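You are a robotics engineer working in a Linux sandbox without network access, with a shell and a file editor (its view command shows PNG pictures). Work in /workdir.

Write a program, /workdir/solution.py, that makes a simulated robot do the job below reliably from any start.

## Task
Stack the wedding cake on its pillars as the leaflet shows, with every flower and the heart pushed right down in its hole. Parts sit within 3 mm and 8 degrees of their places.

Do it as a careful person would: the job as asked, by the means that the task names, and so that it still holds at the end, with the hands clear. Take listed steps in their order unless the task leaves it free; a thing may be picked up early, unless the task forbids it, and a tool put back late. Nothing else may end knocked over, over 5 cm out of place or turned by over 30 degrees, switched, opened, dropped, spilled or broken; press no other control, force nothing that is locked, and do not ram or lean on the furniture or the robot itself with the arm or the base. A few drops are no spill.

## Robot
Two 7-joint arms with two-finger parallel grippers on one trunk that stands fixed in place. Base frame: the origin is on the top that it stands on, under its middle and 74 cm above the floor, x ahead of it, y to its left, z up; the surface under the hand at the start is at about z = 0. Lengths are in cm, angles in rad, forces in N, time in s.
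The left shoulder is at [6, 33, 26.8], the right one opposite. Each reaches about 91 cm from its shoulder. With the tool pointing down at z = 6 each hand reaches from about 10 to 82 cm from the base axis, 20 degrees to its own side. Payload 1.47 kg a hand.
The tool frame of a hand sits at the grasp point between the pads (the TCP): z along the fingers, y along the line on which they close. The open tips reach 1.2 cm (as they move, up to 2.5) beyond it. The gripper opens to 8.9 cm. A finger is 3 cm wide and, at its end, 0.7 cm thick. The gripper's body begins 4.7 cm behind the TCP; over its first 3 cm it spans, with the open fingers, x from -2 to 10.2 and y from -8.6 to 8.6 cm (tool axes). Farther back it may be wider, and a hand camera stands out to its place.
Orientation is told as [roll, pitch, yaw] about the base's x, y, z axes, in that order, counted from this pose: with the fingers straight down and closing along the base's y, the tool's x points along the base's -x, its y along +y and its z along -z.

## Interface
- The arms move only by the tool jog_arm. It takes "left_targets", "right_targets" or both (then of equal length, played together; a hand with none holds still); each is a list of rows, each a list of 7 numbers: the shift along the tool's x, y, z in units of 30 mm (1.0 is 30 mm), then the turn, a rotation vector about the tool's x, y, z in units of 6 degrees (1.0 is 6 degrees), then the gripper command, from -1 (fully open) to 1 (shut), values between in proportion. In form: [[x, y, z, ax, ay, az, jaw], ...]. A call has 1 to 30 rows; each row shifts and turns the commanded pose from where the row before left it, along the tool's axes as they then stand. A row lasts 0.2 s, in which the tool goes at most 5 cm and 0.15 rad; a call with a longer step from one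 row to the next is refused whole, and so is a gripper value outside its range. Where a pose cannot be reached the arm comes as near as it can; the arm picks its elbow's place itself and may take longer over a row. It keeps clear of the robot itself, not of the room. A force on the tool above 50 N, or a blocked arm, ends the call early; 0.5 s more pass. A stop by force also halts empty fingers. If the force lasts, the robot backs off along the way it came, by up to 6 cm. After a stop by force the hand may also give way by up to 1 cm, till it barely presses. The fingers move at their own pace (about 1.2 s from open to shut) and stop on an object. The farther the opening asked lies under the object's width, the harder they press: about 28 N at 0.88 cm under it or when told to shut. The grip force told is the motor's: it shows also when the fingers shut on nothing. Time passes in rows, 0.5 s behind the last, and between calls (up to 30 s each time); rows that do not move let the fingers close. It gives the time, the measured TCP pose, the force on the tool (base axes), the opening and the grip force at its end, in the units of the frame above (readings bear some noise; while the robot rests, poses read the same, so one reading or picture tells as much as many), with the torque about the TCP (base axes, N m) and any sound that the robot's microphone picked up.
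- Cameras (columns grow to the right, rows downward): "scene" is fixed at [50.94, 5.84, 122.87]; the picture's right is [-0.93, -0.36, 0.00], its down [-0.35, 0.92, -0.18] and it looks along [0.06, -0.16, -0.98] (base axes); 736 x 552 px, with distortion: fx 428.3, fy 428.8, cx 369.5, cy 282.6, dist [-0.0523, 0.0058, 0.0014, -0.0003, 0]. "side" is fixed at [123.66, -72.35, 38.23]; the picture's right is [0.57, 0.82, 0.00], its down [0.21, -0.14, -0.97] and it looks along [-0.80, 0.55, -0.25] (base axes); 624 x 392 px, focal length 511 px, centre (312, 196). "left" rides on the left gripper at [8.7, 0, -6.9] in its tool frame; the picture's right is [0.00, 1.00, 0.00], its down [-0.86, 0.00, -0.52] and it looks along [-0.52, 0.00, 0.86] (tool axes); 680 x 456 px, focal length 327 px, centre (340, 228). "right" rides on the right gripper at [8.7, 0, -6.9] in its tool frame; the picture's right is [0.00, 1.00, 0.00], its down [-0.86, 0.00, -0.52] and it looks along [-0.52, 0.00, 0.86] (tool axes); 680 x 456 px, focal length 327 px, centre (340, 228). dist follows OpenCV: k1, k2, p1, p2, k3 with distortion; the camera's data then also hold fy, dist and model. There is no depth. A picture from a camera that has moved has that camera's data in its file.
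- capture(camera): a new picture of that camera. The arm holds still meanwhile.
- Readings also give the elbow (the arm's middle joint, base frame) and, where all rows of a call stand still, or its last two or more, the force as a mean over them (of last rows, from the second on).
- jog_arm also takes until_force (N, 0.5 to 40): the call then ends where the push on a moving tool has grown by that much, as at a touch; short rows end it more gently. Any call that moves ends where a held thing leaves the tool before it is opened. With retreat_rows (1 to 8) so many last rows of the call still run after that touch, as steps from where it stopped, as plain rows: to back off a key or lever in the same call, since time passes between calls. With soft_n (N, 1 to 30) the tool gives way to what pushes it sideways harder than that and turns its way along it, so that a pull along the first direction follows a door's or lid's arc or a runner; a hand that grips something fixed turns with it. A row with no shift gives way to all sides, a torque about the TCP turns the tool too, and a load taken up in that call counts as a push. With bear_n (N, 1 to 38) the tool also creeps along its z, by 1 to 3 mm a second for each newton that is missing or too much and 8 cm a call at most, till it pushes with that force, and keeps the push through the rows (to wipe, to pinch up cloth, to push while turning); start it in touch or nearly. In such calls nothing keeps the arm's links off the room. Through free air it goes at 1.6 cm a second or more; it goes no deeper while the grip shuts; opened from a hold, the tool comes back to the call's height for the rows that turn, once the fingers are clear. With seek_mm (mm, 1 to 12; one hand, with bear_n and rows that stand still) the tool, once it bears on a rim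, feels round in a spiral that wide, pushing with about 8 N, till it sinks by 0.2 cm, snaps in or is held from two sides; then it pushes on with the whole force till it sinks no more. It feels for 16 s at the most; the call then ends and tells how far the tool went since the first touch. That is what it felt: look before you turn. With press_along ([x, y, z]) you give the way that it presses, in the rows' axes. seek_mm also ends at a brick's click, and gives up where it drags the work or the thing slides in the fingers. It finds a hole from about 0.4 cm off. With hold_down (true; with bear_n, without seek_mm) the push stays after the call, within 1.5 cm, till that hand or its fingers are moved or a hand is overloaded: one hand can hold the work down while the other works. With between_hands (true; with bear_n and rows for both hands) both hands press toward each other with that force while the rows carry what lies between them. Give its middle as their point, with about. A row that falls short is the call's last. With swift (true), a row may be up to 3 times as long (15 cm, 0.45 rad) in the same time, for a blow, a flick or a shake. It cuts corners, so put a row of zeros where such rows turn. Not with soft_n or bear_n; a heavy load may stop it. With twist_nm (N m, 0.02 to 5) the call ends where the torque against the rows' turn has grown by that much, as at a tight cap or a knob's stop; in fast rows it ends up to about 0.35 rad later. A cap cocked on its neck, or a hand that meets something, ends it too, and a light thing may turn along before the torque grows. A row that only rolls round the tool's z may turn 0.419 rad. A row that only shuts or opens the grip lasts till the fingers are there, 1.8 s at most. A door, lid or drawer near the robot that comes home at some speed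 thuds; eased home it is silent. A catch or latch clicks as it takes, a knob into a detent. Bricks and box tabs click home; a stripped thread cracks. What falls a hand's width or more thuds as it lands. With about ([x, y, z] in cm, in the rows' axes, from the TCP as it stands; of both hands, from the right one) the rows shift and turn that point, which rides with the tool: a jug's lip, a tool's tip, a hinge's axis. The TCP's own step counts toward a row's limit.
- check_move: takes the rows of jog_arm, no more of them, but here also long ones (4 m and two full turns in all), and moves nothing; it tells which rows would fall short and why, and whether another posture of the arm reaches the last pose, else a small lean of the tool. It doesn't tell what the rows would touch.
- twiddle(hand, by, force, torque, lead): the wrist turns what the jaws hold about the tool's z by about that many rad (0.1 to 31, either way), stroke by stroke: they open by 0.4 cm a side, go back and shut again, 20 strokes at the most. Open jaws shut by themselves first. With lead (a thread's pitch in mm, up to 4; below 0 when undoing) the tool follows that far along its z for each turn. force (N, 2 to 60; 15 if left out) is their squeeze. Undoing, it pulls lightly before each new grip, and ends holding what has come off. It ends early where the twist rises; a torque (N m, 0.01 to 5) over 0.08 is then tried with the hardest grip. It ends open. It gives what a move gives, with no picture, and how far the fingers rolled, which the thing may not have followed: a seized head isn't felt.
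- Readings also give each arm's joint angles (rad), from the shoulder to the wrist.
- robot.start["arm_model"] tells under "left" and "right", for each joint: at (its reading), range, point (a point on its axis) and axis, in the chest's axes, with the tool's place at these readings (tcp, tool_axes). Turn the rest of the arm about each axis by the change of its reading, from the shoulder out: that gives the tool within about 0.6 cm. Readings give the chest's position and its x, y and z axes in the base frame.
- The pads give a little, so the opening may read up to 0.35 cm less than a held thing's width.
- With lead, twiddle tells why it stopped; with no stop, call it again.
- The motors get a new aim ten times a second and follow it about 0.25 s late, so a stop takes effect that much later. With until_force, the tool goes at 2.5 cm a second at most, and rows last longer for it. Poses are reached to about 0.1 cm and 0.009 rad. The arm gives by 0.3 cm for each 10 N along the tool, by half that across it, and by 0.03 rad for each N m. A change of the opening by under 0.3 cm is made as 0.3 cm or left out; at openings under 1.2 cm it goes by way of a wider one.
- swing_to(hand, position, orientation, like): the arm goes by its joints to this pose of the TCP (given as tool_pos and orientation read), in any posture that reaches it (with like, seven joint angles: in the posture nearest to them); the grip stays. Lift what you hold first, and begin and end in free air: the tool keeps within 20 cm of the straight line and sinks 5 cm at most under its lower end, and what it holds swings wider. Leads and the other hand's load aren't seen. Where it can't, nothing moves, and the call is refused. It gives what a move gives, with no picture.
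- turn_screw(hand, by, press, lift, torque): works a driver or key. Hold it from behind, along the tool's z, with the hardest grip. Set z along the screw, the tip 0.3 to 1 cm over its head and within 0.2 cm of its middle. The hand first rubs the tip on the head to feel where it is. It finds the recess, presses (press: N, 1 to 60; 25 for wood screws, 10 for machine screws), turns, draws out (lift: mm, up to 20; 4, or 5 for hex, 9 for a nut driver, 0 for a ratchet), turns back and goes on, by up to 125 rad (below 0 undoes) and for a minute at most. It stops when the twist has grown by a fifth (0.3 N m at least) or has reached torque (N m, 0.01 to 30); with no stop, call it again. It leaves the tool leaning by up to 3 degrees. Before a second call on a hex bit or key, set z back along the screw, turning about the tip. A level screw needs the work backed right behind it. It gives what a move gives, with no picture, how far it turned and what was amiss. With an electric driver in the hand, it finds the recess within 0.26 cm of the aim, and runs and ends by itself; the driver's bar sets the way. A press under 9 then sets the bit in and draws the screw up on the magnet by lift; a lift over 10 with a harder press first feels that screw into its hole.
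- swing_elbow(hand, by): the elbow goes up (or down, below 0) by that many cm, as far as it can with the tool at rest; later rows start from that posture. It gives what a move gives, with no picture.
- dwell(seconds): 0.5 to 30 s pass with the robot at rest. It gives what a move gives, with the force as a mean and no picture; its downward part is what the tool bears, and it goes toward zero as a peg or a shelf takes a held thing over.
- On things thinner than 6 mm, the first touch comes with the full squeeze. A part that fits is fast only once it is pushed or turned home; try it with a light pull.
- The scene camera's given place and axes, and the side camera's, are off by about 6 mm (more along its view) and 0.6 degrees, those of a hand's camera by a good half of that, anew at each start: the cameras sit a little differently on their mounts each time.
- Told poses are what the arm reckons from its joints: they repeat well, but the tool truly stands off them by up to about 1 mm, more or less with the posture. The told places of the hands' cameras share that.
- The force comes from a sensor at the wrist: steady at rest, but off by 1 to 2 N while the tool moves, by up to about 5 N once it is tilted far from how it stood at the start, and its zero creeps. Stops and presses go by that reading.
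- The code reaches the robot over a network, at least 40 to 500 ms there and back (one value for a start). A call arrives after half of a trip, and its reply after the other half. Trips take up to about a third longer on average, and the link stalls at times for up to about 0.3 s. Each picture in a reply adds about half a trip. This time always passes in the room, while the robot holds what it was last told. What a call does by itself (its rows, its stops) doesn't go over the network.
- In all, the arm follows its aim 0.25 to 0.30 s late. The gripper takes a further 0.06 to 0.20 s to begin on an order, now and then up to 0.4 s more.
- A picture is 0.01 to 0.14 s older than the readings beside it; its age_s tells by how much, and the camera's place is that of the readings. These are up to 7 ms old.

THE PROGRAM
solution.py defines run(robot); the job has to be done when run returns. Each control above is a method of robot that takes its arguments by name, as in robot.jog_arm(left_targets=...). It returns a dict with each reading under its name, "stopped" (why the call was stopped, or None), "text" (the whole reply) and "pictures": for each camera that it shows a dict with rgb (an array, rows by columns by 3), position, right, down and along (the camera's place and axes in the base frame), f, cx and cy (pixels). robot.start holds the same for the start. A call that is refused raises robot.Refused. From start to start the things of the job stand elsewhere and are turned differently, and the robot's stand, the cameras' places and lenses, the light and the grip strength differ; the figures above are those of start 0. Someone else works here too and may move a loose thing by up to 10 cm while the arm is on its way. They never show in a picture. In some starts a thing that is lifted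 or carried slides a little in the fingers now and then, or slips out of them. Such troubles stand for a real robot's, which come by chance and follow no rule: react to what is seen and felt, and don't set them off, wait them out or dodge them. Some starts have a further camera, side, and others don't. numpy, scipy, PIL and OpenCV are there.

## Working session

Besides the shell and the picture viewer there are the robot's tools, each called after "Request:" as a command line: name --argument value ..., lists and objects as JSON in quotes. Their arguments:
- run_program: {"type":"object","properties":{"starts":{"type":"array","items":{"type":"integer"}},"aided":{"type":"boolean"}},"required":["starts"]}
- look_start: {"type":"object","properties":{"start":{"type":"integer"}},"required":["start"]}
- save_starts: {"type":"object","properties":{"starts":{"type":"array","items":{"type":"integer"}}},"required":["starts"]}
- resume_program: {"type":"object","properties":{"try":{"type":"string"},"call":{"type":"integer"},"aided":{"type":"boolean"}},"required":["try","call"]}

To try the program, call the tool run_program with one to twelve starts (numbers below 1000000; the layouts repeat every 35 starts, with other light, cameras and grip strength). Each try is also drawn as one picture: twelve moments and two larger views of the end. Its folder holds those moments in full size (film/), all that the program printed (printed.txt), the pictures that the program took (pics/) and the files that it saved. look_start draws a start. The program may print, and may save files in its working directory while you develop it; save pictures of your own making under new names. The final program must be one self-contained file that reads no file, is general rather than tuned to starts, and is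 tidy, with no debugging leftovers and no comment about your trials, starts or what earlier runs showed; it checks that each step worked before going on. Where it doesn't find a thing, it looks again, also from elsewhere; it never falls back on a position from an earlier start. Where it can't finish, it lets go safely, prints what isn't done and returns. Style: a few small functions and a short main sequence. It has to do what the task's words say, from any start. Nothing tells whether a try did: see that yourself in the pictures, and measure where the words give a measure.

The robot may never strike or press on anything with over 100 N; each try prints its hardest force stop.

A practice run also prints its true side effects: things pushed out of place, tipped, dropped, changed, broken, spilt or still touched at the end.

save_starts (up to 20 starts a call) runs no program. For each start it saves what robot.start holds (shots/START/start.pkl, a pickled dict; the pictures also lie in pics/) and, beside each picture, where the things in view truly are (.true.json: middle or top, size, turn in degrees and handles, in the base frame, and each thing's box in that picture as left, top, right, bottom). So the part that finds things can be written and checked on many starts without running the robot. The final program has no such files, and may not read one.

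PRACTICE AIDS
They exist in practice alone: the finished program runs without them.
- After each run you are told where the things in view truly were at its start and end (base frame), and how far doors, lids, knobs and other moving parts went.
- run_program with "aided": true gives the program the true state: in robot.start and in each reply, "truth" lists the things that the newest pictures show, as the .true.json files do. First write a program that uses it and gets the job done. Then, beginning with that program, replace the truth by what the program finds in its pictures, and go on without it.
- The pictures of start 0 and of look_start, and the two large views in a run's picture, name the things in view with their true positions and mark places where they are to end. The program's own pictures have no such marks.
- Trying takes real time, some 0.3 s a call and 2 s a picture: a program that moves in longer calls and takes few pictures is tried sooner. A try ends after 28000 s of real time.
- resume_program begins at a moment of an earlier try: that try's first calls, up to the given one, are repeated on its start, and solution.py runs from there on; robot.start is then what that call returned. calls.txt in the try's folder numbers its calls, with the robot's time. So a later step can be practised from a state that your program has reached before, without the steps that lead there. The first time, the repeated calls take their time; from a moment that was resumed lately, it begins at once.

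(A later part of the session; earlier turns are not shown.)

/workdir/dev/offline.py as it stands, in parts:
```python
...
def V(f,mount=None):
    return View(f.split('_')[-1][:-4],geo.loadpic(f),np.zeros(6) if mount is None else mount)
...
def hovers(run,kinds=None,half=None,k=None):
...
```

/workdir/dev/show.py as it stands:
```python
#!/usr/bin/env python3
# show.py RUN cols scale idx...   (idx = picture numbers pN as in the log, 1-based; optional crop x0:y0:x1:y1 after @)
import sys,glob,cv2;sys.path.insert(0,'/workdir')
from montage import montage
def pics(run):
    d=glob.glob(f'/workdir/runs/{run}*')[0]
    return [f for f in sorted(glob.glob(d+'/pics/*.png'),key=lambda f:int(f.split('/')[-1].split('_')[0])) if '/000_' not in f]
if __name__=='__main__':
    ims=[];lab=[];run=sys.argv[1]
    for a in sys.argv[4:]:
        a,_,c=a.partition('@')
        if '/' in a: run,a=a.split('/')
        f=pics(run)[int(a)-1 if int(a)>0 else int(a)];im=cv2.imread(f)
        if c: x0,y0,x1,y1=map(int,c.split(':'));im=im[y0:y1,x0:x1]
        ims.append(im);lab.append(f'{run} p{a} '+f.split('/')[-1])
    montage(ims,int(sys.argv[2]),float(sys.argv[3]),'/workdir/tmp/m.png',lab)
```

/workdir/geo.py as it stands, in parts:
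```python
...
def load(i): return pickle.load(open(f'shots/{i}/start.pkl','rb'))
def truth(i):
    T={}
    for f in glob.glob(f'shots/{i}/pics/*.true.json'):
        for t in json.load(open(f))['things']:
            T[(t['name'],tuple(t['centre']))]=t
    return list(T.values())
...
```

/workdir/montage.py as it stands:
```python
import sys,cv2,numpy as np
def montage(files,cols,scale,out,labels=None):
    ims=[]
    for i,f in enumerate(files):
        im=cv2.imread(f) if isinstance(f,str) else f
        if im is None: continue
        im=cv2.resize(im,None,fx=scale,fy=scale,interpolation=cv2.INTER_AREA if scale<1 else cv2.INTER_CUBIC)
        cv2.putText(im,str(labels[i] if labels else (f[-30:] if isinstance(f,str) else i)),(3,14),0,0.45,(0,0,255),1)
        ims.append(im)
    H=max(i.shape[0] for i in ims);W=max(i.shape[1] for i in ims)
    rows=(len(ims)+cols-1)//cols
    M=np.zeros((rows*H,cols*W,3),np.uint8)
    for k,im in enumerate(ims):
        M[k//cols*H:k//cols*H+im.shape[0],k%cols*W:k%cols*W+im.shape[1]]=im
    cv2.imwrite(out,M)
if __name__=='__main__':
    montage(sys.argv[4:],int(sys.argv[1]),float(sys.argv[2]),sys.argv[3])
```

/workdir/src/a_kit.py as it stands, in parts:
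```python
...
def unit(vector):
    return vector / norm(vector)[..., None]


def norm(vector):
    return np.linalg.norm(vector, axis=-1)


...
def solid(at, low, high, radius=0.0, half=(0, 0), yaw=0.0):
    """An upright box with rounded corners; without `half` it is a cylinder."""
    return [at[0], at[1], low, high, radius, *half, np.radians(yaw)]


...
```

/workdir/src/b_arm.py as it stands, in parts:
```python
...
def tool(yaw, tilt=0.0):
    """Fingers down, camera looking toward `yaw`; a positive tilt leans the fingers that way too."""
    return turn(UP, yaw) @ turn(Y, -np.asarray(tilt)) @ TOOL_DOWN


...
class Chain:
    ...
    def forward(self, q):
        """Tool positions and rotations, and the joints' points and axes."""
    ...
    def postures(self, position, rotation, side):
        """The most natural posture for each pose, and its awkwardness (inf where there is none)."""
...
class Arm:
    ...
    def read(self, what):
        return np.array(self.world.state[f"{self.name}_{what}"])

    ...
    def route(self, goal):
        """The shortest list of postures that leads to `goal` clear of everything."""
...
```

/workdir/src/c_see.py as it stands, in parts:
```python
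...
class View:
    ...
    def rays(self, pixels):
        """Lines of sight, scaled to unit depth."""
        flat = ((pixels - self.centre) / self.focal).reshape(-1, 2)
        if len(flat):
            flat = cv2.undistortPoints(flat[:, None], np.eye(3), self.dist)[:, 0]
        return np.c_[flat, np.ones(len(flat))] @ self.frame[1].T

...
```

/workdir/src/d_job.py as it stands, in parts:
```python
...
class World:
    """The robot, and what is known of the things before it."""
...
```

View /workdir/runs/010_start3/film.png

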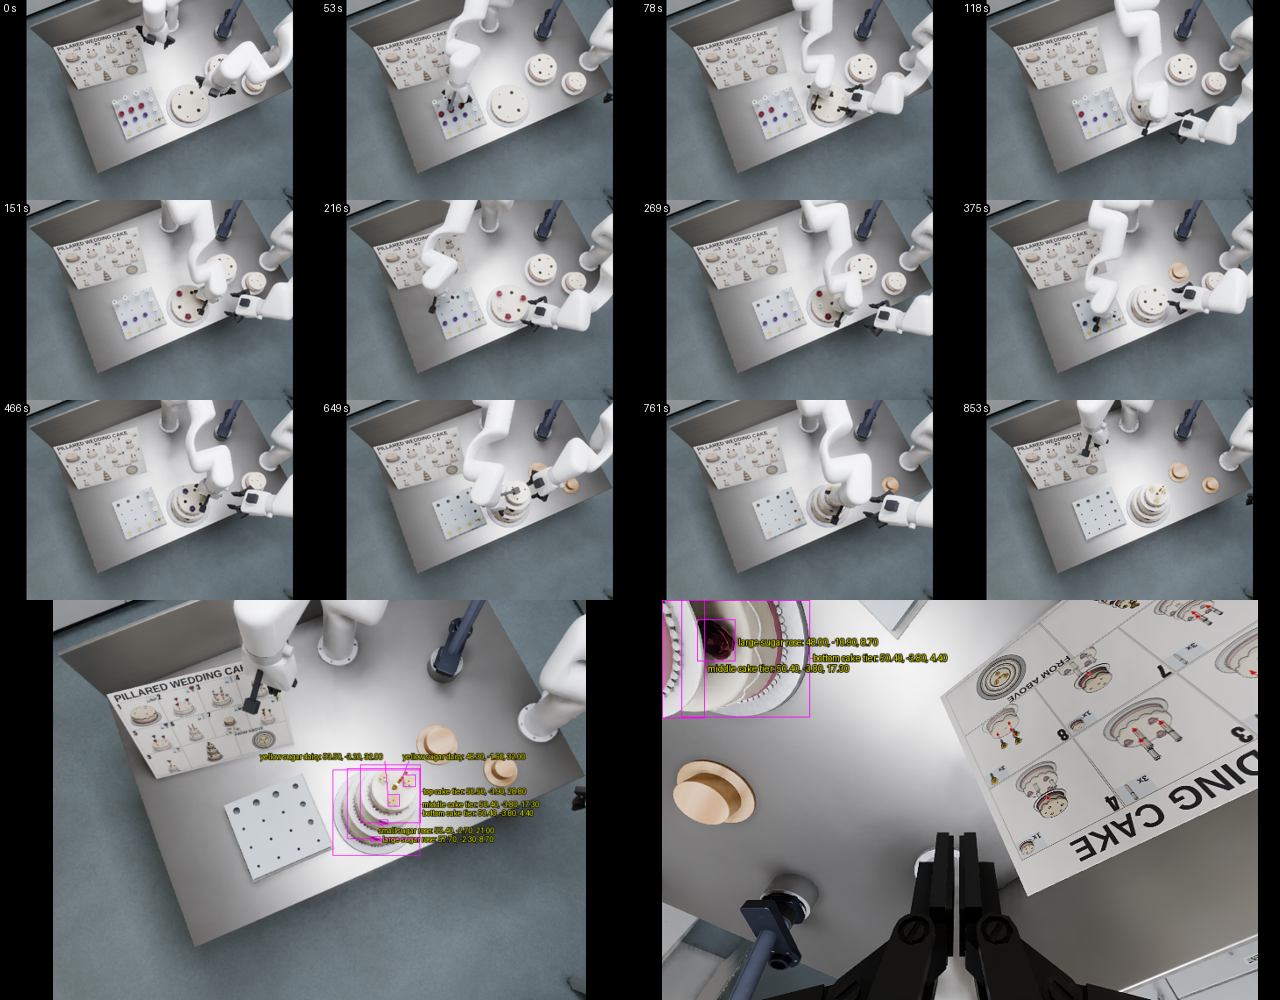

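```bash
cd /workdir && nproc && uptime && for r in runs/010_start*; do echo $r; ls -la --time-style=full-iso $r | head -20; ls -la --time-style=full-iso $r/pics | sed -n '4,8p;$p'; done; head -30 runs/010_start3/calls.txt | cut -c1-150
```

```text
2
 12:28:11 up  3:51,  0 users,  load average: 0.08, 0.05, 0.01
runs/010_start0
total 1440
drwxr-xr-x  4 agent agent    4096 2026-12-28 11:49:10.477319492 +0000 .
drwxr-xr-x 13 agent agent    4096 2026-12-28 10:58:09.545190387 +0000 ..
-rw-r--r--  1 agent agent    6101 1970-01-01 00:00:00.000000000 +0000 calls.txt
drwxr-xr-x  2 agent agent    4096 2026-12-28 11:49:10.437319491 +0000 film
-rw-r--r--  1 agent agent 1385717 1970-01-01 00:00:00.000000000 +0000 film.png
-rw-r--r--  1 agent agent    5400 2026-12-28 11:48:10.078618351 +0000 log.txt
drwxr-xr-x  2 agent agent    4096 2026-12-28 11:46:51.670371689 +0000 pics
-rw-r--r--  1 agent agent    1820 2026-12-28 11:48:10.078618351 +0000 printed.txt
-rw-r--r--  1 agent agent       0 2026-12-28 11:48:10.078618351 +0000 records.pkl
-rw-r--r--  1 agent agent   48080 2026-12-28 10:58:09.555277571 +0000 solution.py
-rw-r--r-- 1 agent agent    192 1970-01-01 00:00:00.000000000 +0000 000_left.json
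-rw-r--r-- 1 agent agent 438383 1970-01-01 00:00:00.000000000 +0000 000_left.png
-rw-r--r-- 1 agent agent    193 1970-01-01 00:00:00.000000000 +0000 000_right.json
-rw-r--r-- 1 agent agent 451694 1970-01-01 00:00:00.000000000 +0000 000_right.png
-rw-r--r-- 1 agent agent    274 1970-01-01 00:00:00.000000000 +0000 000_scene.json
-rw-r--r-- 1 agent agent 421281 1970-01-01 00:00:00.000000000 +0000 349_left.png
runs/010_start3
total 1420
drwxr-xr-x  4 agent agent    4096 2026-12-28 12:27:24.029416230 +0000 .
drwxr-xr-x 13 agent agent    4096 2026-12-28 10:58:09.545190387 +0000 ..
-rw-r--r--  1 agent agent    8673 1970-01-01 00:00:00.000000000 +0000 calls.txt
drwxr-xr-x  2 agent agent    4096 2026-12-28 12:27:23.917416226 +0000 film
-rw-r--r--  1 agent agent 1351503 1970-01-01 00:00:00.000000000 +0000 film.png
-rw-r--r--  1 agent agent    8272 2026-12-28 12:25:50.251100321 +0000 log.txt
drwxr-xr-x  2 agent agent    4096 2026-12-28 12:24:14.853646168 +0000 pics
-rw-r--r--  1 agent agent     520 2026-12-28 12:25:50.248191729 +0000 printed.txt
-rw-r--r--  1 agent agent    7400 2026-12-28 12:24:14.904021344 +0000 records.pkl
-rw-r--r--  1 agent agent   48080 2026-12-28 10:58:07.961190320 +0000 solution.py
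-rw-r--r-- 1 agent agent    188 1970-01-01 00:00:00.000000000 +0000 000_left.json
-rw-r--r-- 1 agent agent 340842 1970-01-01 00:00:00.000000000 +0000 000_left.png
-rw-r--r-- 1 agent agent    195 1970-01-01 00:00:00.000000000 +0000 000_right.json
-rw-r--r-- 1 agent agent 395633 1970-01-01 00:00:00.000000000 +0000 000_right.png
-rw-r--r-- 1 agent agent    276 1970-01-01 00:00:00.000000000 +0000 000_scene.json
-rw-r--r-- 1 agent agent 357064 1970-01-01 00:00:00.000000000 +0000 478_left.png
runs/010_start6
total 1472
drwxr-xr-x  4 agent agent    4096 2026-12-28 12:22:27.273403714 +0000 .
drwxr-xr-x 13 agent agent    4096 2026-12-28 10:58:09.545190387 +0000 ..
-rw-r--r--  1 agent agent    8373 1970-01-01 00:00:00.000000000 +0000 calls.txt
drwxr-xr-x  2 agent agent    4096 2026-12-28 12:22:27.113403707 +0000 film
-rw-r--r--  1 agent agent 1414798 1970-01-01 00:00:00.000000000 +0000 film.png
-rw-r--r--  1 agent agent    7468 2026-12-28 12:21:33.701969053 +0000 log.txt
drwxr-xr-x  2 agent agent    4096 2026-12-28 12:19:05.859360398 +0000 pics
-rw-r--r--  1 agent agent    1866 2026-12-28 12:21:33.701969053 +0000 printed.txt
-rw-r--r--  1 agent agent       0 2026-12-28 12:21:33.701969053 +0000 records.pkl
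-rw-r--r--  1 agent agent   48080 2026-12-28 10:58:08.687928921 +0000 solution.py
-rw-r--r-- 1 agent agent    192 1970-01-01 00:00:00.000000000 +0000 000_left.json
-rw-r--r-- 1 agent agent 418116 1970-01-01 00:00:00.000000000 +0000 000_left.png
-rw-r--r-- 1 agent agent    192 1970-01-01 00:00:00.000000000 +0000 000_right.json
-rw-r--r-- 1 agent agent 417578 1970-01-01 00:00:00.000000000 +0000 000_right.png
-rw-r--r-- 1 agent agent    274 1970-01-01 00:00:00.000000000 +0000 000_scene.json
-rw-r--r-- 1 agent agent 427608 1970-01-01 00:00:00.000000000 +0000 464_left.png
1 4.4 s swing_to
2 4.8 s capture
3 9.3 s swing_to
4 9.8 s capture
5 13.0 s swing_to
6 15.4 s swing_to
7 15.8 s capture
8 19.6 s swing_to
9 20.0 s capture
10 25.5 s swing_to
11 26.0 s capture
12 29.7 s swing_to
13 30.1 s capture
14 33.2 s swing_to
15 36.7 s swing_to
16 37.2 s capture
17 42.8 s swing_to
18 43.3 s capture
19 47.0 s swing_to
20 47.5 s capture
21 52.6 s jog_arm
22 54.7 s swing_to
23 56.3 s swing_to
24 56.8 s capture
25 60.8 s jog_arm
26 63.2 s jog_arm
27 64.5 s jog_arm
28 67.7 s swing_to
29 69.7 s swing_to
30 71.6 s swing_to
```

```bash
cd /workdir && ls -lad --time-style=full-iso runs/*; tail -25 runs/010_start0/log.txt | cut -c1-300; echo; grep -v "before pick\|gripped\|push\|rise" runs/010_start6/log.txt | cut -c1-220 | tail -60
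```

```text
drwxr-xr-x 4 agent agent 4096 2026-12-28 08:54:13.456876745 +0000 runs/003_start0
drwxr-xr-x 4 agent agent 4096 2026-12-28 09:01:13.692894470 +0000 runs/004_start0
drwxr-xr-x 4 agent agent 4096 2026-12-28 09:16:13.180932409 +0000 runs/005_start0
drwxr-xr-x 4 agent agent 4096 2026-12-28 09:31:41.364971558 +0000 runs/006_start0
drwxr-xr-x 4 agent agent 4096 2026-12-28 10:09:55.801068334 +0000 runs/007_start0
drwxr-xr-x 4 agent agent 4096 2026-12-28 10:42:27.361150648 +0000 runs/008_start0
drwxr-xr-x 4 agent agent 4096 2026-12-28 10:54:50.301181983 +0000 runs/009_start0
drwxr-xr-x 4 agent agent 4096 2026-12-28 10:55:21.945183318 +0000 runs/009_start3
drwxr-xr-x 4 agent agent 4096 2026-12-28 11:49:10.477319492 +0000 runs/010_start0
drwxr-xr-x 4 agent agent 4096 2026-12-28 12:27:24.029416230 +0000 runs/010_start3
drwxr-xr-x 4 agent agent 4096 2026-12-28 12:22:27.273403714 +0000 runs/010_start6
[235|p40]   push 3 depth 2.41 [0.4 0.4 0.3] 2.72
[241|p40]   proud -0.02
[245|p41] before pick short pillar ({0, 8, 4}, {1, 2, 5}) 0
[247|p41] gripped 1.92 27.7
[254|p43] hover short pillar hole off [ 0.08 -0.03  0.  ] gap 1.92
[254|p43]   refit [-0.27 -0.43 -0.13] [ 0.08  0.12 -0.11]
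[256|p43]   push 3 depth 6.56 [ 0.2 -0.2  0.8] 1.92
[262|p43]   proud -0.03
[266|p44] before pick short pillar ({8, 4}, {0, 1, 2, 3, 5, 6, 9}) 4
[268|p44] gripped 1.92 27.2
[274|p46] hover short pillar hole off [ 0.1  -0.03  0.  ] gap 1.92
[274|p46]   refit [-0.02  0.02 -0.01] [ 0.   -0.   -0.01]
[276|p46]   push 3 depth 6.52 [0.5 0.1 0.4] 1.92
[282|p46]   proud 0.05
[286|p47] before pick short pillar ({8, 13}, {0, 1, 2, 3, 4, 5, 6, 7, 9, 10, 12}) 8
[288|p47] gripped 1.89 28.1
[295|p49] hover short pillar hole off [0.08 0.06 0.  ] gap 1.89
[295|p49]   refit [-0.01  0.06 -0.02] [-0.01 -0.   -0.02]
[297|p49]   push 3 depth 6.54 [0.3 0.3 0.7] 1.89
[303|p49]   proud 0.03
[306|p50] carry top tier [24.21010024 28.23990484  4.        ] spin -3.772054644949691 [(50.0, 25.0, array([-0.3, -0.4, -0. ,  2.7,  0.2,  1.2,  0.5])), (230.0, 20.0, array([ 1.3,  0.3,  0.1,  2.1, -0.4,  0.5,  0.8]))]
[308|p50] REFUSED swing_to it found no way there; nothing moved
[309|p50] REFUSED swing_to it found no way there; nothing moved
[310|p50] REFUSED swing_to it found no way there; nothing moved
[310|p50] TROUBLE the right arm cannot swing there

[60|p15]   proud 0.1
[72|p18] hover large rose hole off [-0.02 -0.    0.  ] gap 3.36
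[72|p18]   refit [ 0.3   0.1  -0.14] [ 0.14  0.04 -0.14]
[81|p18]   proud 0.09
[92|p21] hover long pillar hole off [ 0.01 -0.02  0.  ] gap 2.24
[92|p21]   refit [ 0.37 -0.37 -0.11] [ 0.01  0.14 -0.09]
[101|p21]   proud -0.05
[112|p24] hover long pillar hole off [-0.   -0.06  0.  ] gap 2.2
[112|p24]   refit [ 0.38  0.33 -0.01] [ 0.03 -0.11  0.  ]
[120|p24]   proud -0.02
[131|p27] hover long pillar hole off [-0.01 -0.01  0.  ] gap 2.24
[131|p27]   refit [ 0.16 -0.1   0.02] [0.29 0.15 0.02]
[139|p27]   proud -0.01
[142|p28] carry middle tier [24.09301507  7.34102915  4.        ] spin -26.733805982039684 [(40.0, 16.0, array([ 0.5, -0.3, -0. ,  2.6,  0.3,  1. ,  1. ])), (220.0, 14.0, array([ 1.3, -0.4,  0. ,  2.8, -0.2,  0.6,  0.8])
[149|p30] before lift ({4}, {0, 2, 4})
[150|p30]   down [array([ 0.07,  0.02, -0.07]), array([-0.01,  0.11, -0.02])]
[153|p30]   in [0.1 2.9] -0.1
[155|p30]   up [4.5 2.5]
[158|p30]   over [3.9 3.5] [array([0.27, 0.29, 0.02]), array([-0.12,  0.08, -0.22])]
[176|p31]   placed off [-0.03  0.02  0.  ] 0.1
[189|p34] hover small rose hole off [ 0.12 -0.04  0.  ] gap 2.68
[189|p34]   refit [ 0.25 -0.03 -0.19] [ 0.06  0.02 -0.19]
[197|p34]   proud 0.01
[209|p37] hover small rose hole off [0.12 0.01 0.  ] gap 2.76
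[209|p37]   refit [ 0.23 -0.13 -0.22] [ 0.13  0.03 -0.22]
[217|p37]   proud 0.01
[229|p40] hover small rose hole off [-0.   -0.01  0.  ] gap 2.72
[229|p40]   refit [ 0.19  0.05 -0.33] [-0.03  0.01 -0.32]
[240|p40]   proud 0.03
[252|p43] hover short pillar hole off [ 0.06 -0.04  0.  ] gap 1.92
[252|p43]   refit [0.19 0.02 0.55] [0.13 0.26 0.55]
[260|p43]   proud 0.02
[273|p46] hover short pillar hole off [ 0.01 -0.08  0.  ] gap 1.92
[273|p46]   refit [ 0.18 -0.04  0.02] [0.11 0.   0.02]
[281|p46]   proud 0.02
[294|p49] hover short pillar hole off [0.06 0.06 0.  ] gap 1.92
[294|p49]   refit [ 0.21  0.06 -0.01] [ 0.05  0.01 -0.01]
[302|p49]   proud 0.01
[305|p50] carry top tier [26.052872   27.52571962  4.        ] spin -26.713175967150903 [(45.0, 16.0, array([-0.1, -0.4, -0. ,  2.7,  0.2,  1.1,  0.6])), (225.0, 20.0, array([ 1.3,  0.3,  0.1,  2.1, -0.4,  0.5,  0.9]))]
[311|p52] before lift (set(), {0, 1, 2, 3})
[312|p52]   down [array([-0.03,  0.11, -0.  ]), array([-0.09, -0.02,  0.14])]
[315|p52]   in [-0.7  2.2] -0.4
[317|p52]   up [1.9 2.6]
[320|p52]   over [1.7 3.4] [array([ 0.36,  0.28, -0.  ]), array([ 0.11,  0.05, -0.22])]
[338|p53]   placed off [0.04 0.06 0.  ] -0.3
[349|p56] hover daisy hole off [ 0.06 -0.06  0.  ] gap 2.24
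[349|p56]   refit [ 0.21  0.08 -0.46] [ 0.03  0.06 -0.46]
[358|p56] STOPPED jog_arm stopped in row 1 (right hand): the held thing left the tool; the commanded pose is now the measured one
[360|p56]   proud 0.08
[372|p59] hover daisy hole off [0.1  0.02 0.  ] gap 2.32
[372|p59]   refit [ 0.21 -0.14 -0.2 ] [ 0.07  0.08 -0.19]
[382|p59]   proud 0.08
[394|p62] hover daisy hole off [ 0.06 -0.01  0.  ] gap 2.36
[394|p62]   refit [ 0.15  0.01 -0.18] [ 0.11  0.03 -0.18]
[402|p62]   proud 0.05
[414|p65] hover heart hole off [ 0.08 -0.03  0.  ] gap 0.6
[414|p65]   refit [ 0.07  0.12 -0.35] [ 0.13  0.1  -0.35]
[422|p65]   proud 0.01
[423|p65] STOPPED swing_to stopped (right hand): the held thing left the tool; the commanded pose is now the measured one
[423|p65] TROUBLE the right arm was stopped: stopped (right hand): the held thing left the tool; the commanded pose is now the measured one
```

```bash
cd /workdir && for r in runs/0*; do s=$(stat -c %Y $r/solution.py); e=$(stat -c %Y $r/printed.txt); echo $r real $((e-s)) $(tail -1 $r/calls.txt) pics $(ls $r/pics/*.png | wc -l); done; python3 - <<'E'
import collections
rows=[l.split() for l in open('/workdir/runs/010_start3/calls.txt')]
t=0;tot=collections.Counter();cnt=collections.Counter()
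out=[]
for r in rows:
    d=float(r[1])-t;t=float(r[1]);tot[r[3]]+=d;cnt[r[3]]+=1;out.append(f"{r[0]}{r[3][0]}{d:.1f}")
print(tot,cnt)
print(' '.join(out[19:185]))
E
```

```text
runs/003_start0 real 93 18 26.9 s capture pics 11
runs/004_start0 real 204 36 71.8 s capture pics 18
runs/005_start0 real 740 110 152.2 s capture pics 29
runs/006_start0 real 514 81 118.8 s capture pics 17
runs/007_start0 real 1942 277 448.8 s jog_arm pics 25
runs/008_start0 real 488 77 127.6 s capture pics 25
runs/009_start0 real 555 86 142.0 s capture pics 25
runs/009_start3 real 577 77 147.6 s capture pics 25
runs/010_start0 real 3001 310 535.1 s swing_to pics 54
runs/010_start3 real 5263 438 852.9 s swing_to pics 69
runs/010_start6 real 5005 423 847.3 s swing_to pics 69
Counter({'jog_arm': 504.20000000000005, 'swing_to': 285.79999999999984, 'capture': 33.799999999999876, 'dwell': 29.100000000000193}) Counter({'jog_arm': 243, 'swing_to': 110, 'capture': 65, 'dwell': 20})
20c0.5 21j5.1 22s2.1 23s1.6 24c0.5 25j4.0 26j2.4 27j1.3 28s3.2 29s2.0 30s1.9 31c0.4 32c0.7 33j1.6 34j2.4 35j1.4 36j1.4 37j2.0 38j1.1 39j2.2 40j1.4 41j2.0 42s1.8 43s2.5 44c0.5 45j4.9 46j2.3 47j1.4 48s2.7 49s1.8 50s1.5 51c0.4 52c0.7 53j1.6 54j2.5 55j1.6 56j1.4 57j1.7 58j1.2 59j2.2 60j1.9 61j2.0 62s2.5 63s2.3 64c0.5 65j4.7 66j2.1 67j1.4 68s2.8 69s1.9 70s1.6 71c0.5 72c0.7 73j1.4 74j2.6 75j1.4 76j1.5 77j1.8 78j1.6 79j1.4 80j1.8 81j1.1 82j2.3 83j1.3 84j1.9 85s2.9 86c0.4 87j4.9 88j1.8 89j1.6 90s2.9 91s1.8 92s2.5 93c0.4 94c0.7 95j2.5 96j4.5 97j1.4 98j1.4 99j2.0 100j1.1 101j2.3 102j1.4 103j1.9 104s2.7 105c0.5 106j4.8 107j1.8 108j1.6 109s2.8 110s1.8 111s2.4 112c0.5 113c0.7 114j2.5 115j1.8 116j4.2 117j1.5 118j1.4 119j1.8 120j1.2 121j2.3 122j1.4 123j1.8 124s2.3 125c0.4 126j4.1 127j1.5 128j1.7 129s2.5 130s2.6 131s2.4 132c0.5 133c0.7 134j1.7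 135j4.7 136j1.6 137j1.4 138j1.8 139j1.2 140j2.3 141j1.3 142s3.1 143s3.7 144c0.5 145j5.2 146s2.4 147s2.4 148j2.7 149s2.4 150s2.3 151c0.4 152c0.7 153j5.3 154d1.4 155j1.9 156d1.4 157j1.8 158d1.4 159j7.1 160j1.6 161d1.4 162j1.8 163d1.4 164j1.4 165d1.5 166j1.3 167d1.5 168j1.1 169d1.5 170j1.3 171d1.5 172j1.3 173d1.5 174j2.1 175j1.2 176s4.1 177s2.1 178s2.1 179c0.5 180j1.7 181s3.0 182s1.3 183c0.5 184j4.9 185j2.3
```

```bash
cd /workdir && cat geo.py | head -60; python3 - <<'E'
import json
for t in json.load(open('/workdir/shots/4/pics/000_scene.true.json')) if True else []:
    print(str(t)[:330])
E
cat > /tmp/t.py <<'E'
exec(open('/workdir/dev/offline.py').read())
ims,lab=hovers('010_start3',['long pillar','short pillar','heart','daisy'])
montage(ims,5,1.0,'/workdir/tmp/m.png',lab)
E
python3 /tmp/t.py
```

```text
import numpy as np,cv2,pickle,json,glob
def project(p,P):
    P=np.asarray(P,float)
    d=P-np.asarray(p['position'])
    z=d@np.asarray(p['along']);x=d@np.asarray(p['right'])/z;y=d@np.asarray(p['down'])/z
    if p.get('dist') is not None:
        k1,k2,p1,p2,k3=p['dist'];r2=x*x+y*y;g=1+k1*r2+k2*r2*r2+k3*r2**3
        x,y=x*g+2*p1*x*y+p2*(r2+2*x*x),y*g+p1*(r2+2*y*y)+2*p2*x*y
    return np.stack([p['cx']+p['f']*x,p['cy']+p.get('fy',p['f'])*y],-1)
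def ortho(p,x0,x1,y0,y1,z,res):
    X,Y=np.meshgrid(np.arange(x0,x1,res),np.arange(y1,y0,-res))
    uv=project(p,np.stack([X,Y,np.full_like(X,z)],-1)).astype(np.float32)
    return cv2.remap(p['rgb'],uv[...,0],uv[...,1],cv2.INTER_CUBIC)
def load(i): return pickle.load(open(f'shots/{i}/start.pkl','rb'))
def truth(i):
    T={}
    for f in glob.glob(f'shots/{i}/pics/*.true.json'):
        for t in json.load(open(f))['things']:
            T[(t['name'],tuple(t['centre']))]=t
    return list(T.values())
def loadpic(f):
    p=json.load(open(f.replace('.png','.json')))
    for k in ('position','right','down','along','dist'):
        if k in p: p[k]=np.array(p[k])
    p['rgb']=cv2.imread(f)[...,::-1].copy();return p
def rays(p,uv):
    uv=np.asarray(uv,float)
    x=(uv[...,0]-p['cx'])/p['f'];y=(uv[...,1]-p['cy'])/p.get('fy',p['f'])
    return x[...,None]*p['right']+y[...,None]*p['down']+p['along']
def onplane(p,uv,z):
    d=rays(p,uv);return p['position']+d*((z-p['position'][2])/d[...,2])[...,None]
time_s
things
010_start3 21 long pillar [ 0.1  -0.09  0.3 ] [0.23 0.08 0.3 ] [0.63, 0.45] 0.15
010_start3 24 long pillar [ 0.11 -0.1   0.04] [ 0.15 -0.09  0.04] [0.55, 0.52] 0.17
010_start3 27 long pillar [0.2  0.08 0.02] [ 0.17 -0.01  0.02] [0.63, 0.6] 0.15
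010_start3 43 short pillar [ 0.23 -0.08  0.75] [ 0.21 -0.16  0.75] [0.55, 0.54] 0.17
010_start3 46 short pillar [ 0.07 -0.14  0.  ] [ 0.16 -0.05  0.  ] [0.39, 0.62] 0.17
010_start3 49 short pillar [ 0.16  0.08 -0.03] [ 0.22  0.12 -0.03] [0.58, 0.59] 0.17
010_start3 56 daisy [ 0.2  -0.09 -0.21] [ 0.11  0.04 -0.2 ] [0.32, 0.48] 0.09
010_start3 59 daisy [ 0.4  -0.24 -0.31] [ 0.06  0.06 -0.28] [0.34, 0.48] 0.1
010_start3 62 daisy [ 0.35 -0.17 -0.27] [-0.13  0.03 -0.23] [0.31, 0.45] 0.1
010_start3 65 heart [ 0.09  0.02 -0.31] [ 0.37  0.04 -0.31] [0.89, 1.04] 0.17
```

View /workdir/tmp/m.png

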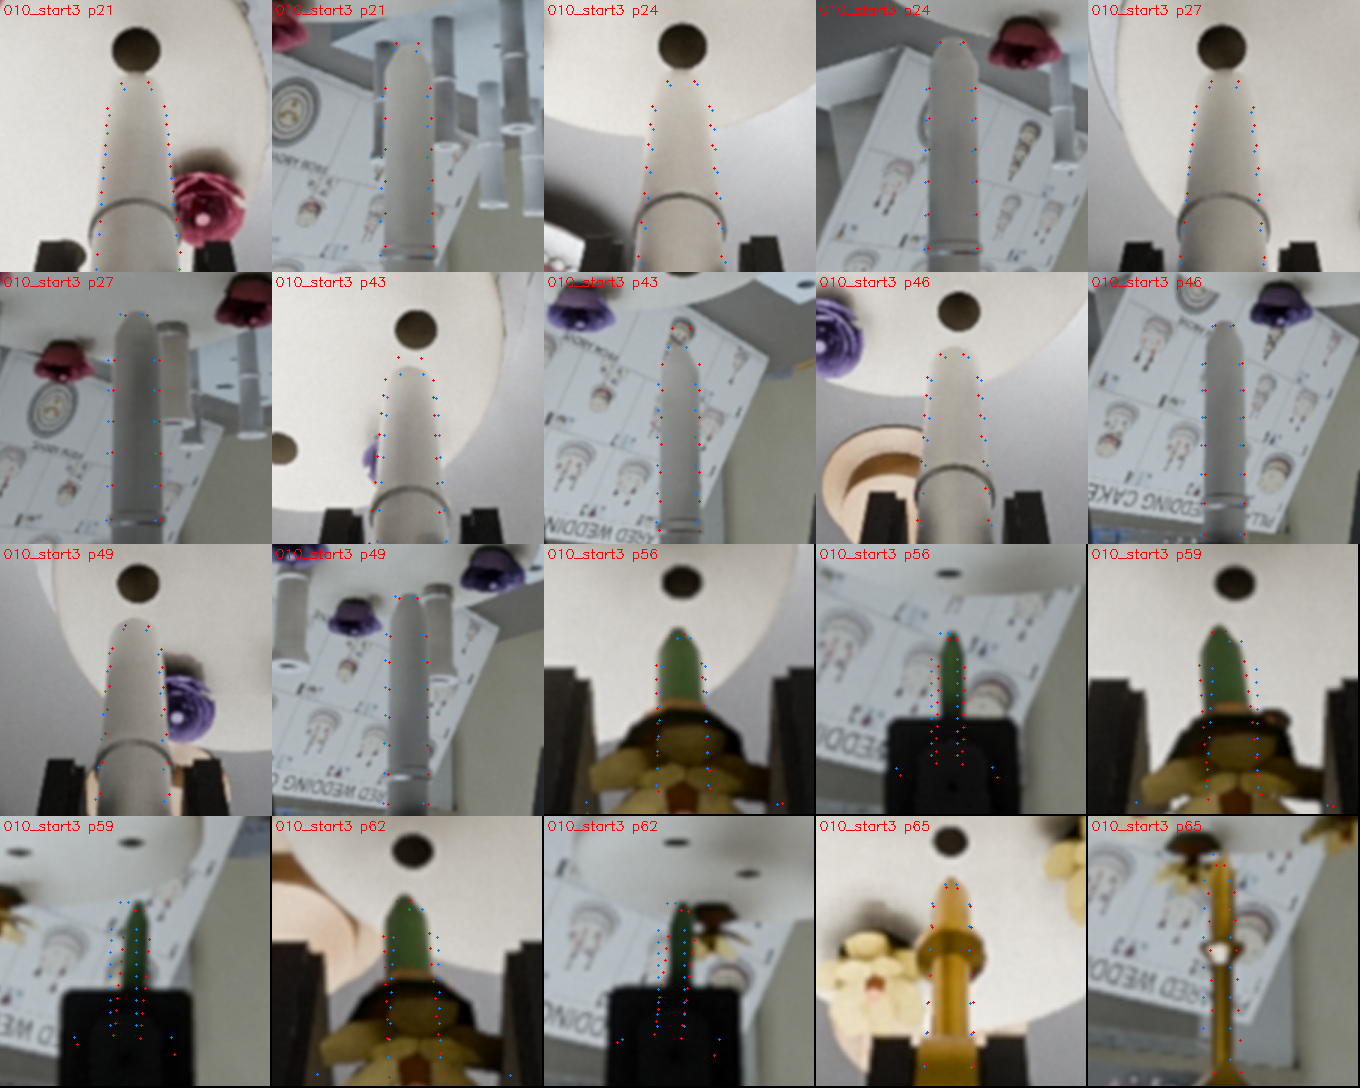

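```bash
cd /workdir && cat > /tmp/t.py <<'E'
exec(open('/workdir/dev/offline.py').read())
print(cv2.__version__, hasattr(cv2,'SIFT_create'), hasattr(cv2,'createLineSegmentDetector'))
for i in (4,11,1):
    for t in geo.truth(i):
        if ('daisy' in t['name'] or 'small' in t['name']) and t['centre'][2]<2.5: print(i,t)
print({t['name'] for i in range(35) for t in geo.truth(i)})
class R: pass
r=R();r.start=geo.load(0);w=World(r)
for h,(x,y,z,a) in zip((w.rack,*w.tiers),((65.05,-28.28,0,135),(47.6,-6.6,0,18),(47.7,-6.5,14.3,18),(24.2,28.24,4,22))):
    h.base=np.array([x,y,z],float);h.yaw=a;h.filled=set(range(len(h.slots)))
w.tiers[2].filled=set();w.stands=[solid((24.1,8),0,4,6)]
at=w.right.chain.points[0]+[34,-3,10];qp=w.right.chain.postures(at[None],tool(180)[None],1)[0][0];print(qp)
w.state['right_joint angles']=qp;w.state['left_joint angles']=np.array([-0.3,-0.4,0,2.7,0.2,1.2,0.5]);w.right.jaw=w.left.jaw=-.127;w.state['right_finger_gap']=w.state['left_finger_gap']=5
rt=w.right.route(np.array([1.3,0.3,0.1,2.1,-0.4,0.5,0.8]));print(rt.round(2),w.right.chain.forward(rt)[0].round(1), w.right.chain.forward(rt)[2][:,3].round(1))
print(w.left.chain.forward(w.state['left_joint angles'][None])[2].round(1))
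print(w.right.chain.low,w.right.chain.high)
E
python3 /tmp/t.py; tail -8 runs/010_start0/calls.txt; sed -n 303,312p runs/010_start6/calls.txt
```

```text
4.12.0 True True
11 {'name': 'small sugar rose', 'centre': [72.6, -7.8, 2.2], 'size': [2.8, 2.7, 4.3], 'yaw': 3.0, 'tilt': 180, 'foot_top_z': [0.0, 4.3], 'box': [283, 274, 302, 299]}
{'top cake tier', 'bottom cake tier', 'large sugar rose', 'long cake pillar', 'yellow sugar daisy', 'small sugar rose', 'middle cake tier', 'short cake pillar'}
[-0.08816175 -0.45138585  0.00000371  2.07231929  0.00002917  1.52071899
 -0.08807039]
[[ 0.61 -0.1   0.06  1.8  -0.17  1.32  0.3 ]
 [ 1.28  0.21  0.13  2.06 -0.33  0.62  0.73]
 [ 1.3   0.3   0.1   2.1  -0.4   0.5   0.8 ]] [[46.1 -6.4 36.6]
 [17.3 22.  16.4]
 [17.3 22.  11.4]] [[  7.7 -31.4  56.5]
 [  8.6 -22.   54.4]
 [  9.1 -19.7  53.2]]
[[[ 6.  33.  26.8]
  [ 6.  33.  26.8]
  [-4.9 29.6 53.8]
  [-0.3 31.1 55.8]
  [29.  40.1 38.8]
  [29.  40.1 38.8]
  [33.  40.1 27.1]]]
[-3.00433 -1.97458 -3.00433  0.3     -3.00433 -1.60806 -2.7    ] [1.7     2.00949 3.00433 3.10905 3.00433 3.05669 2.7    ]
303 514.1 s jog_arm
304 516.9 s swing_to
305 520.9 s swing_to
306 521.1 s capture
307 528.0 s swing_to
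308 530.5 s jog_arm
309 533.5 s swing_to
310 535.1 s swing_to
303 609.7 s swing_to
304 613.1 s swing_to
305 613.6 s capture
306 621.1 s swing_to
307 622.9 s jog_arm
308 625.9 s swing_to
309 627.5 s swing_to
310 627.9 s capture
311 628.7 s capture
312 634.9 s jog_arm
```

View /workdir/runs/010_start0/film.png

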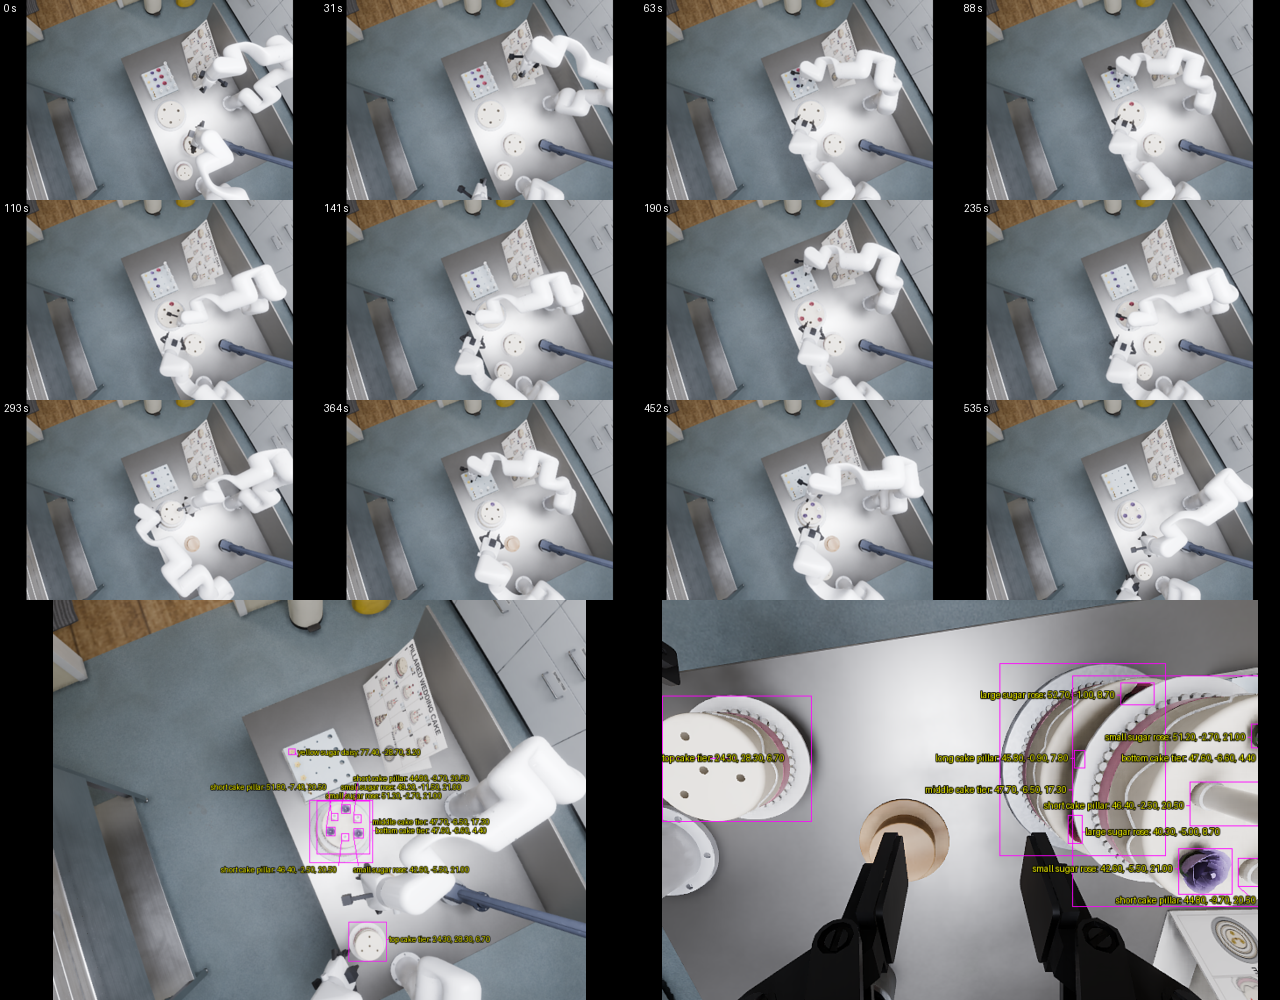

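```bash
cd /workdir && cat > /tmp/t.py <<'E'
exec(open('/workdir/dev/offline.py').read())
from itertools import combinations
def crossing(first, second, pa, pb):
    (o1,_),(o2,_)=first.frame,second.frame
    a,b=unit(first.rays(pa)),unit(second.rays(pb))
    n=np.cross(a,b);nn=(n*n).sum(1).clip(1e-9)
    s=(np.cross(o2-o1,b)*n).sum(1)/nn;t=(np.cross(o2-o1,a)*n).sum(1)/nn
    p,q=o1+s[:,None]*a,o2+t[:,None]*b
    return (p+q)/2,np.where((s>5)&(t>5)&(nn>0.03),norm(p-q),np.inf)
ims=[]
for run in ('010_start0','010_start3','010_start6'):
    d=glob.glob(f'runs/{run}')[0]
    views=[V(d+'/pics/000_scene.png'),V(d+'/pics/000_right.png'),V(d+'/pics/000_left.png')]+[V(f) for f in pics(run)[:2]]+[V(f) for f in pics(run)[6:9]]
    t=time.time();sift=cv2.SIFT_create(1500,contrastThreshold=0.02)
    F=[sift.detectAndCompute(np.uint8(v.grey),None) for v in views]
    im=np.full((400,400,3),255,np.uint8);out=[]
    for i,j in combinations(range(len(views)),2):
        m=[a for a,b in cv2.BFMatcher().knnMatch(F[i][1],F[j][1],2) if a.distance<0.7*b.distance]
        if not m: continue
        P,e=crossing(views[i],views[j],np.array([F[i][0][a.queryIdx].pt for a in m]),np.array([F[j][0][a.trainIdx].pt for a in m]))
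        P=P[(e<0.8)&(P[:,2]>2)];out.append((i,j,len(P)))
        for p in P: cv2.circle(im,(int(200-p[1]*2.5),int(300-p[0]*2.5)),2,(0,int(min(255,p[2]*9)),255) if j<5 else (255,int(min(255,p[2]*9)),0),-1)
    print(run,round(time.time()-t,1),[o for o in out if o[2]>2]);ims.append(im)
    ims.append(cv2.resize(views[3].picture['rgb'][...,::-1],(400,268)))
montage(ims[::2]+ims[1::2],3,1.0,'/workdir/tmp/m.png',['']*6)
E
python3 /tmp/t.py
```

```text
010_start0 0.7 [(0, 3, 4), (0, 7, 5), (1, 6, 3), (2, 3, 3), (3, 7, 16)]
010_start3 0.6 [(1, 5, 3), (1, 6, 3), (3, 7, 19)]
010_start6 0.6 [(0, 2, 4), (0, 3, 18), (0, 4, 3), (0, 7, 6), (2, 6, 3), (3, 5, 4), (3, 6, 8), (3, 7, 12), (6, 7, 4)]
```

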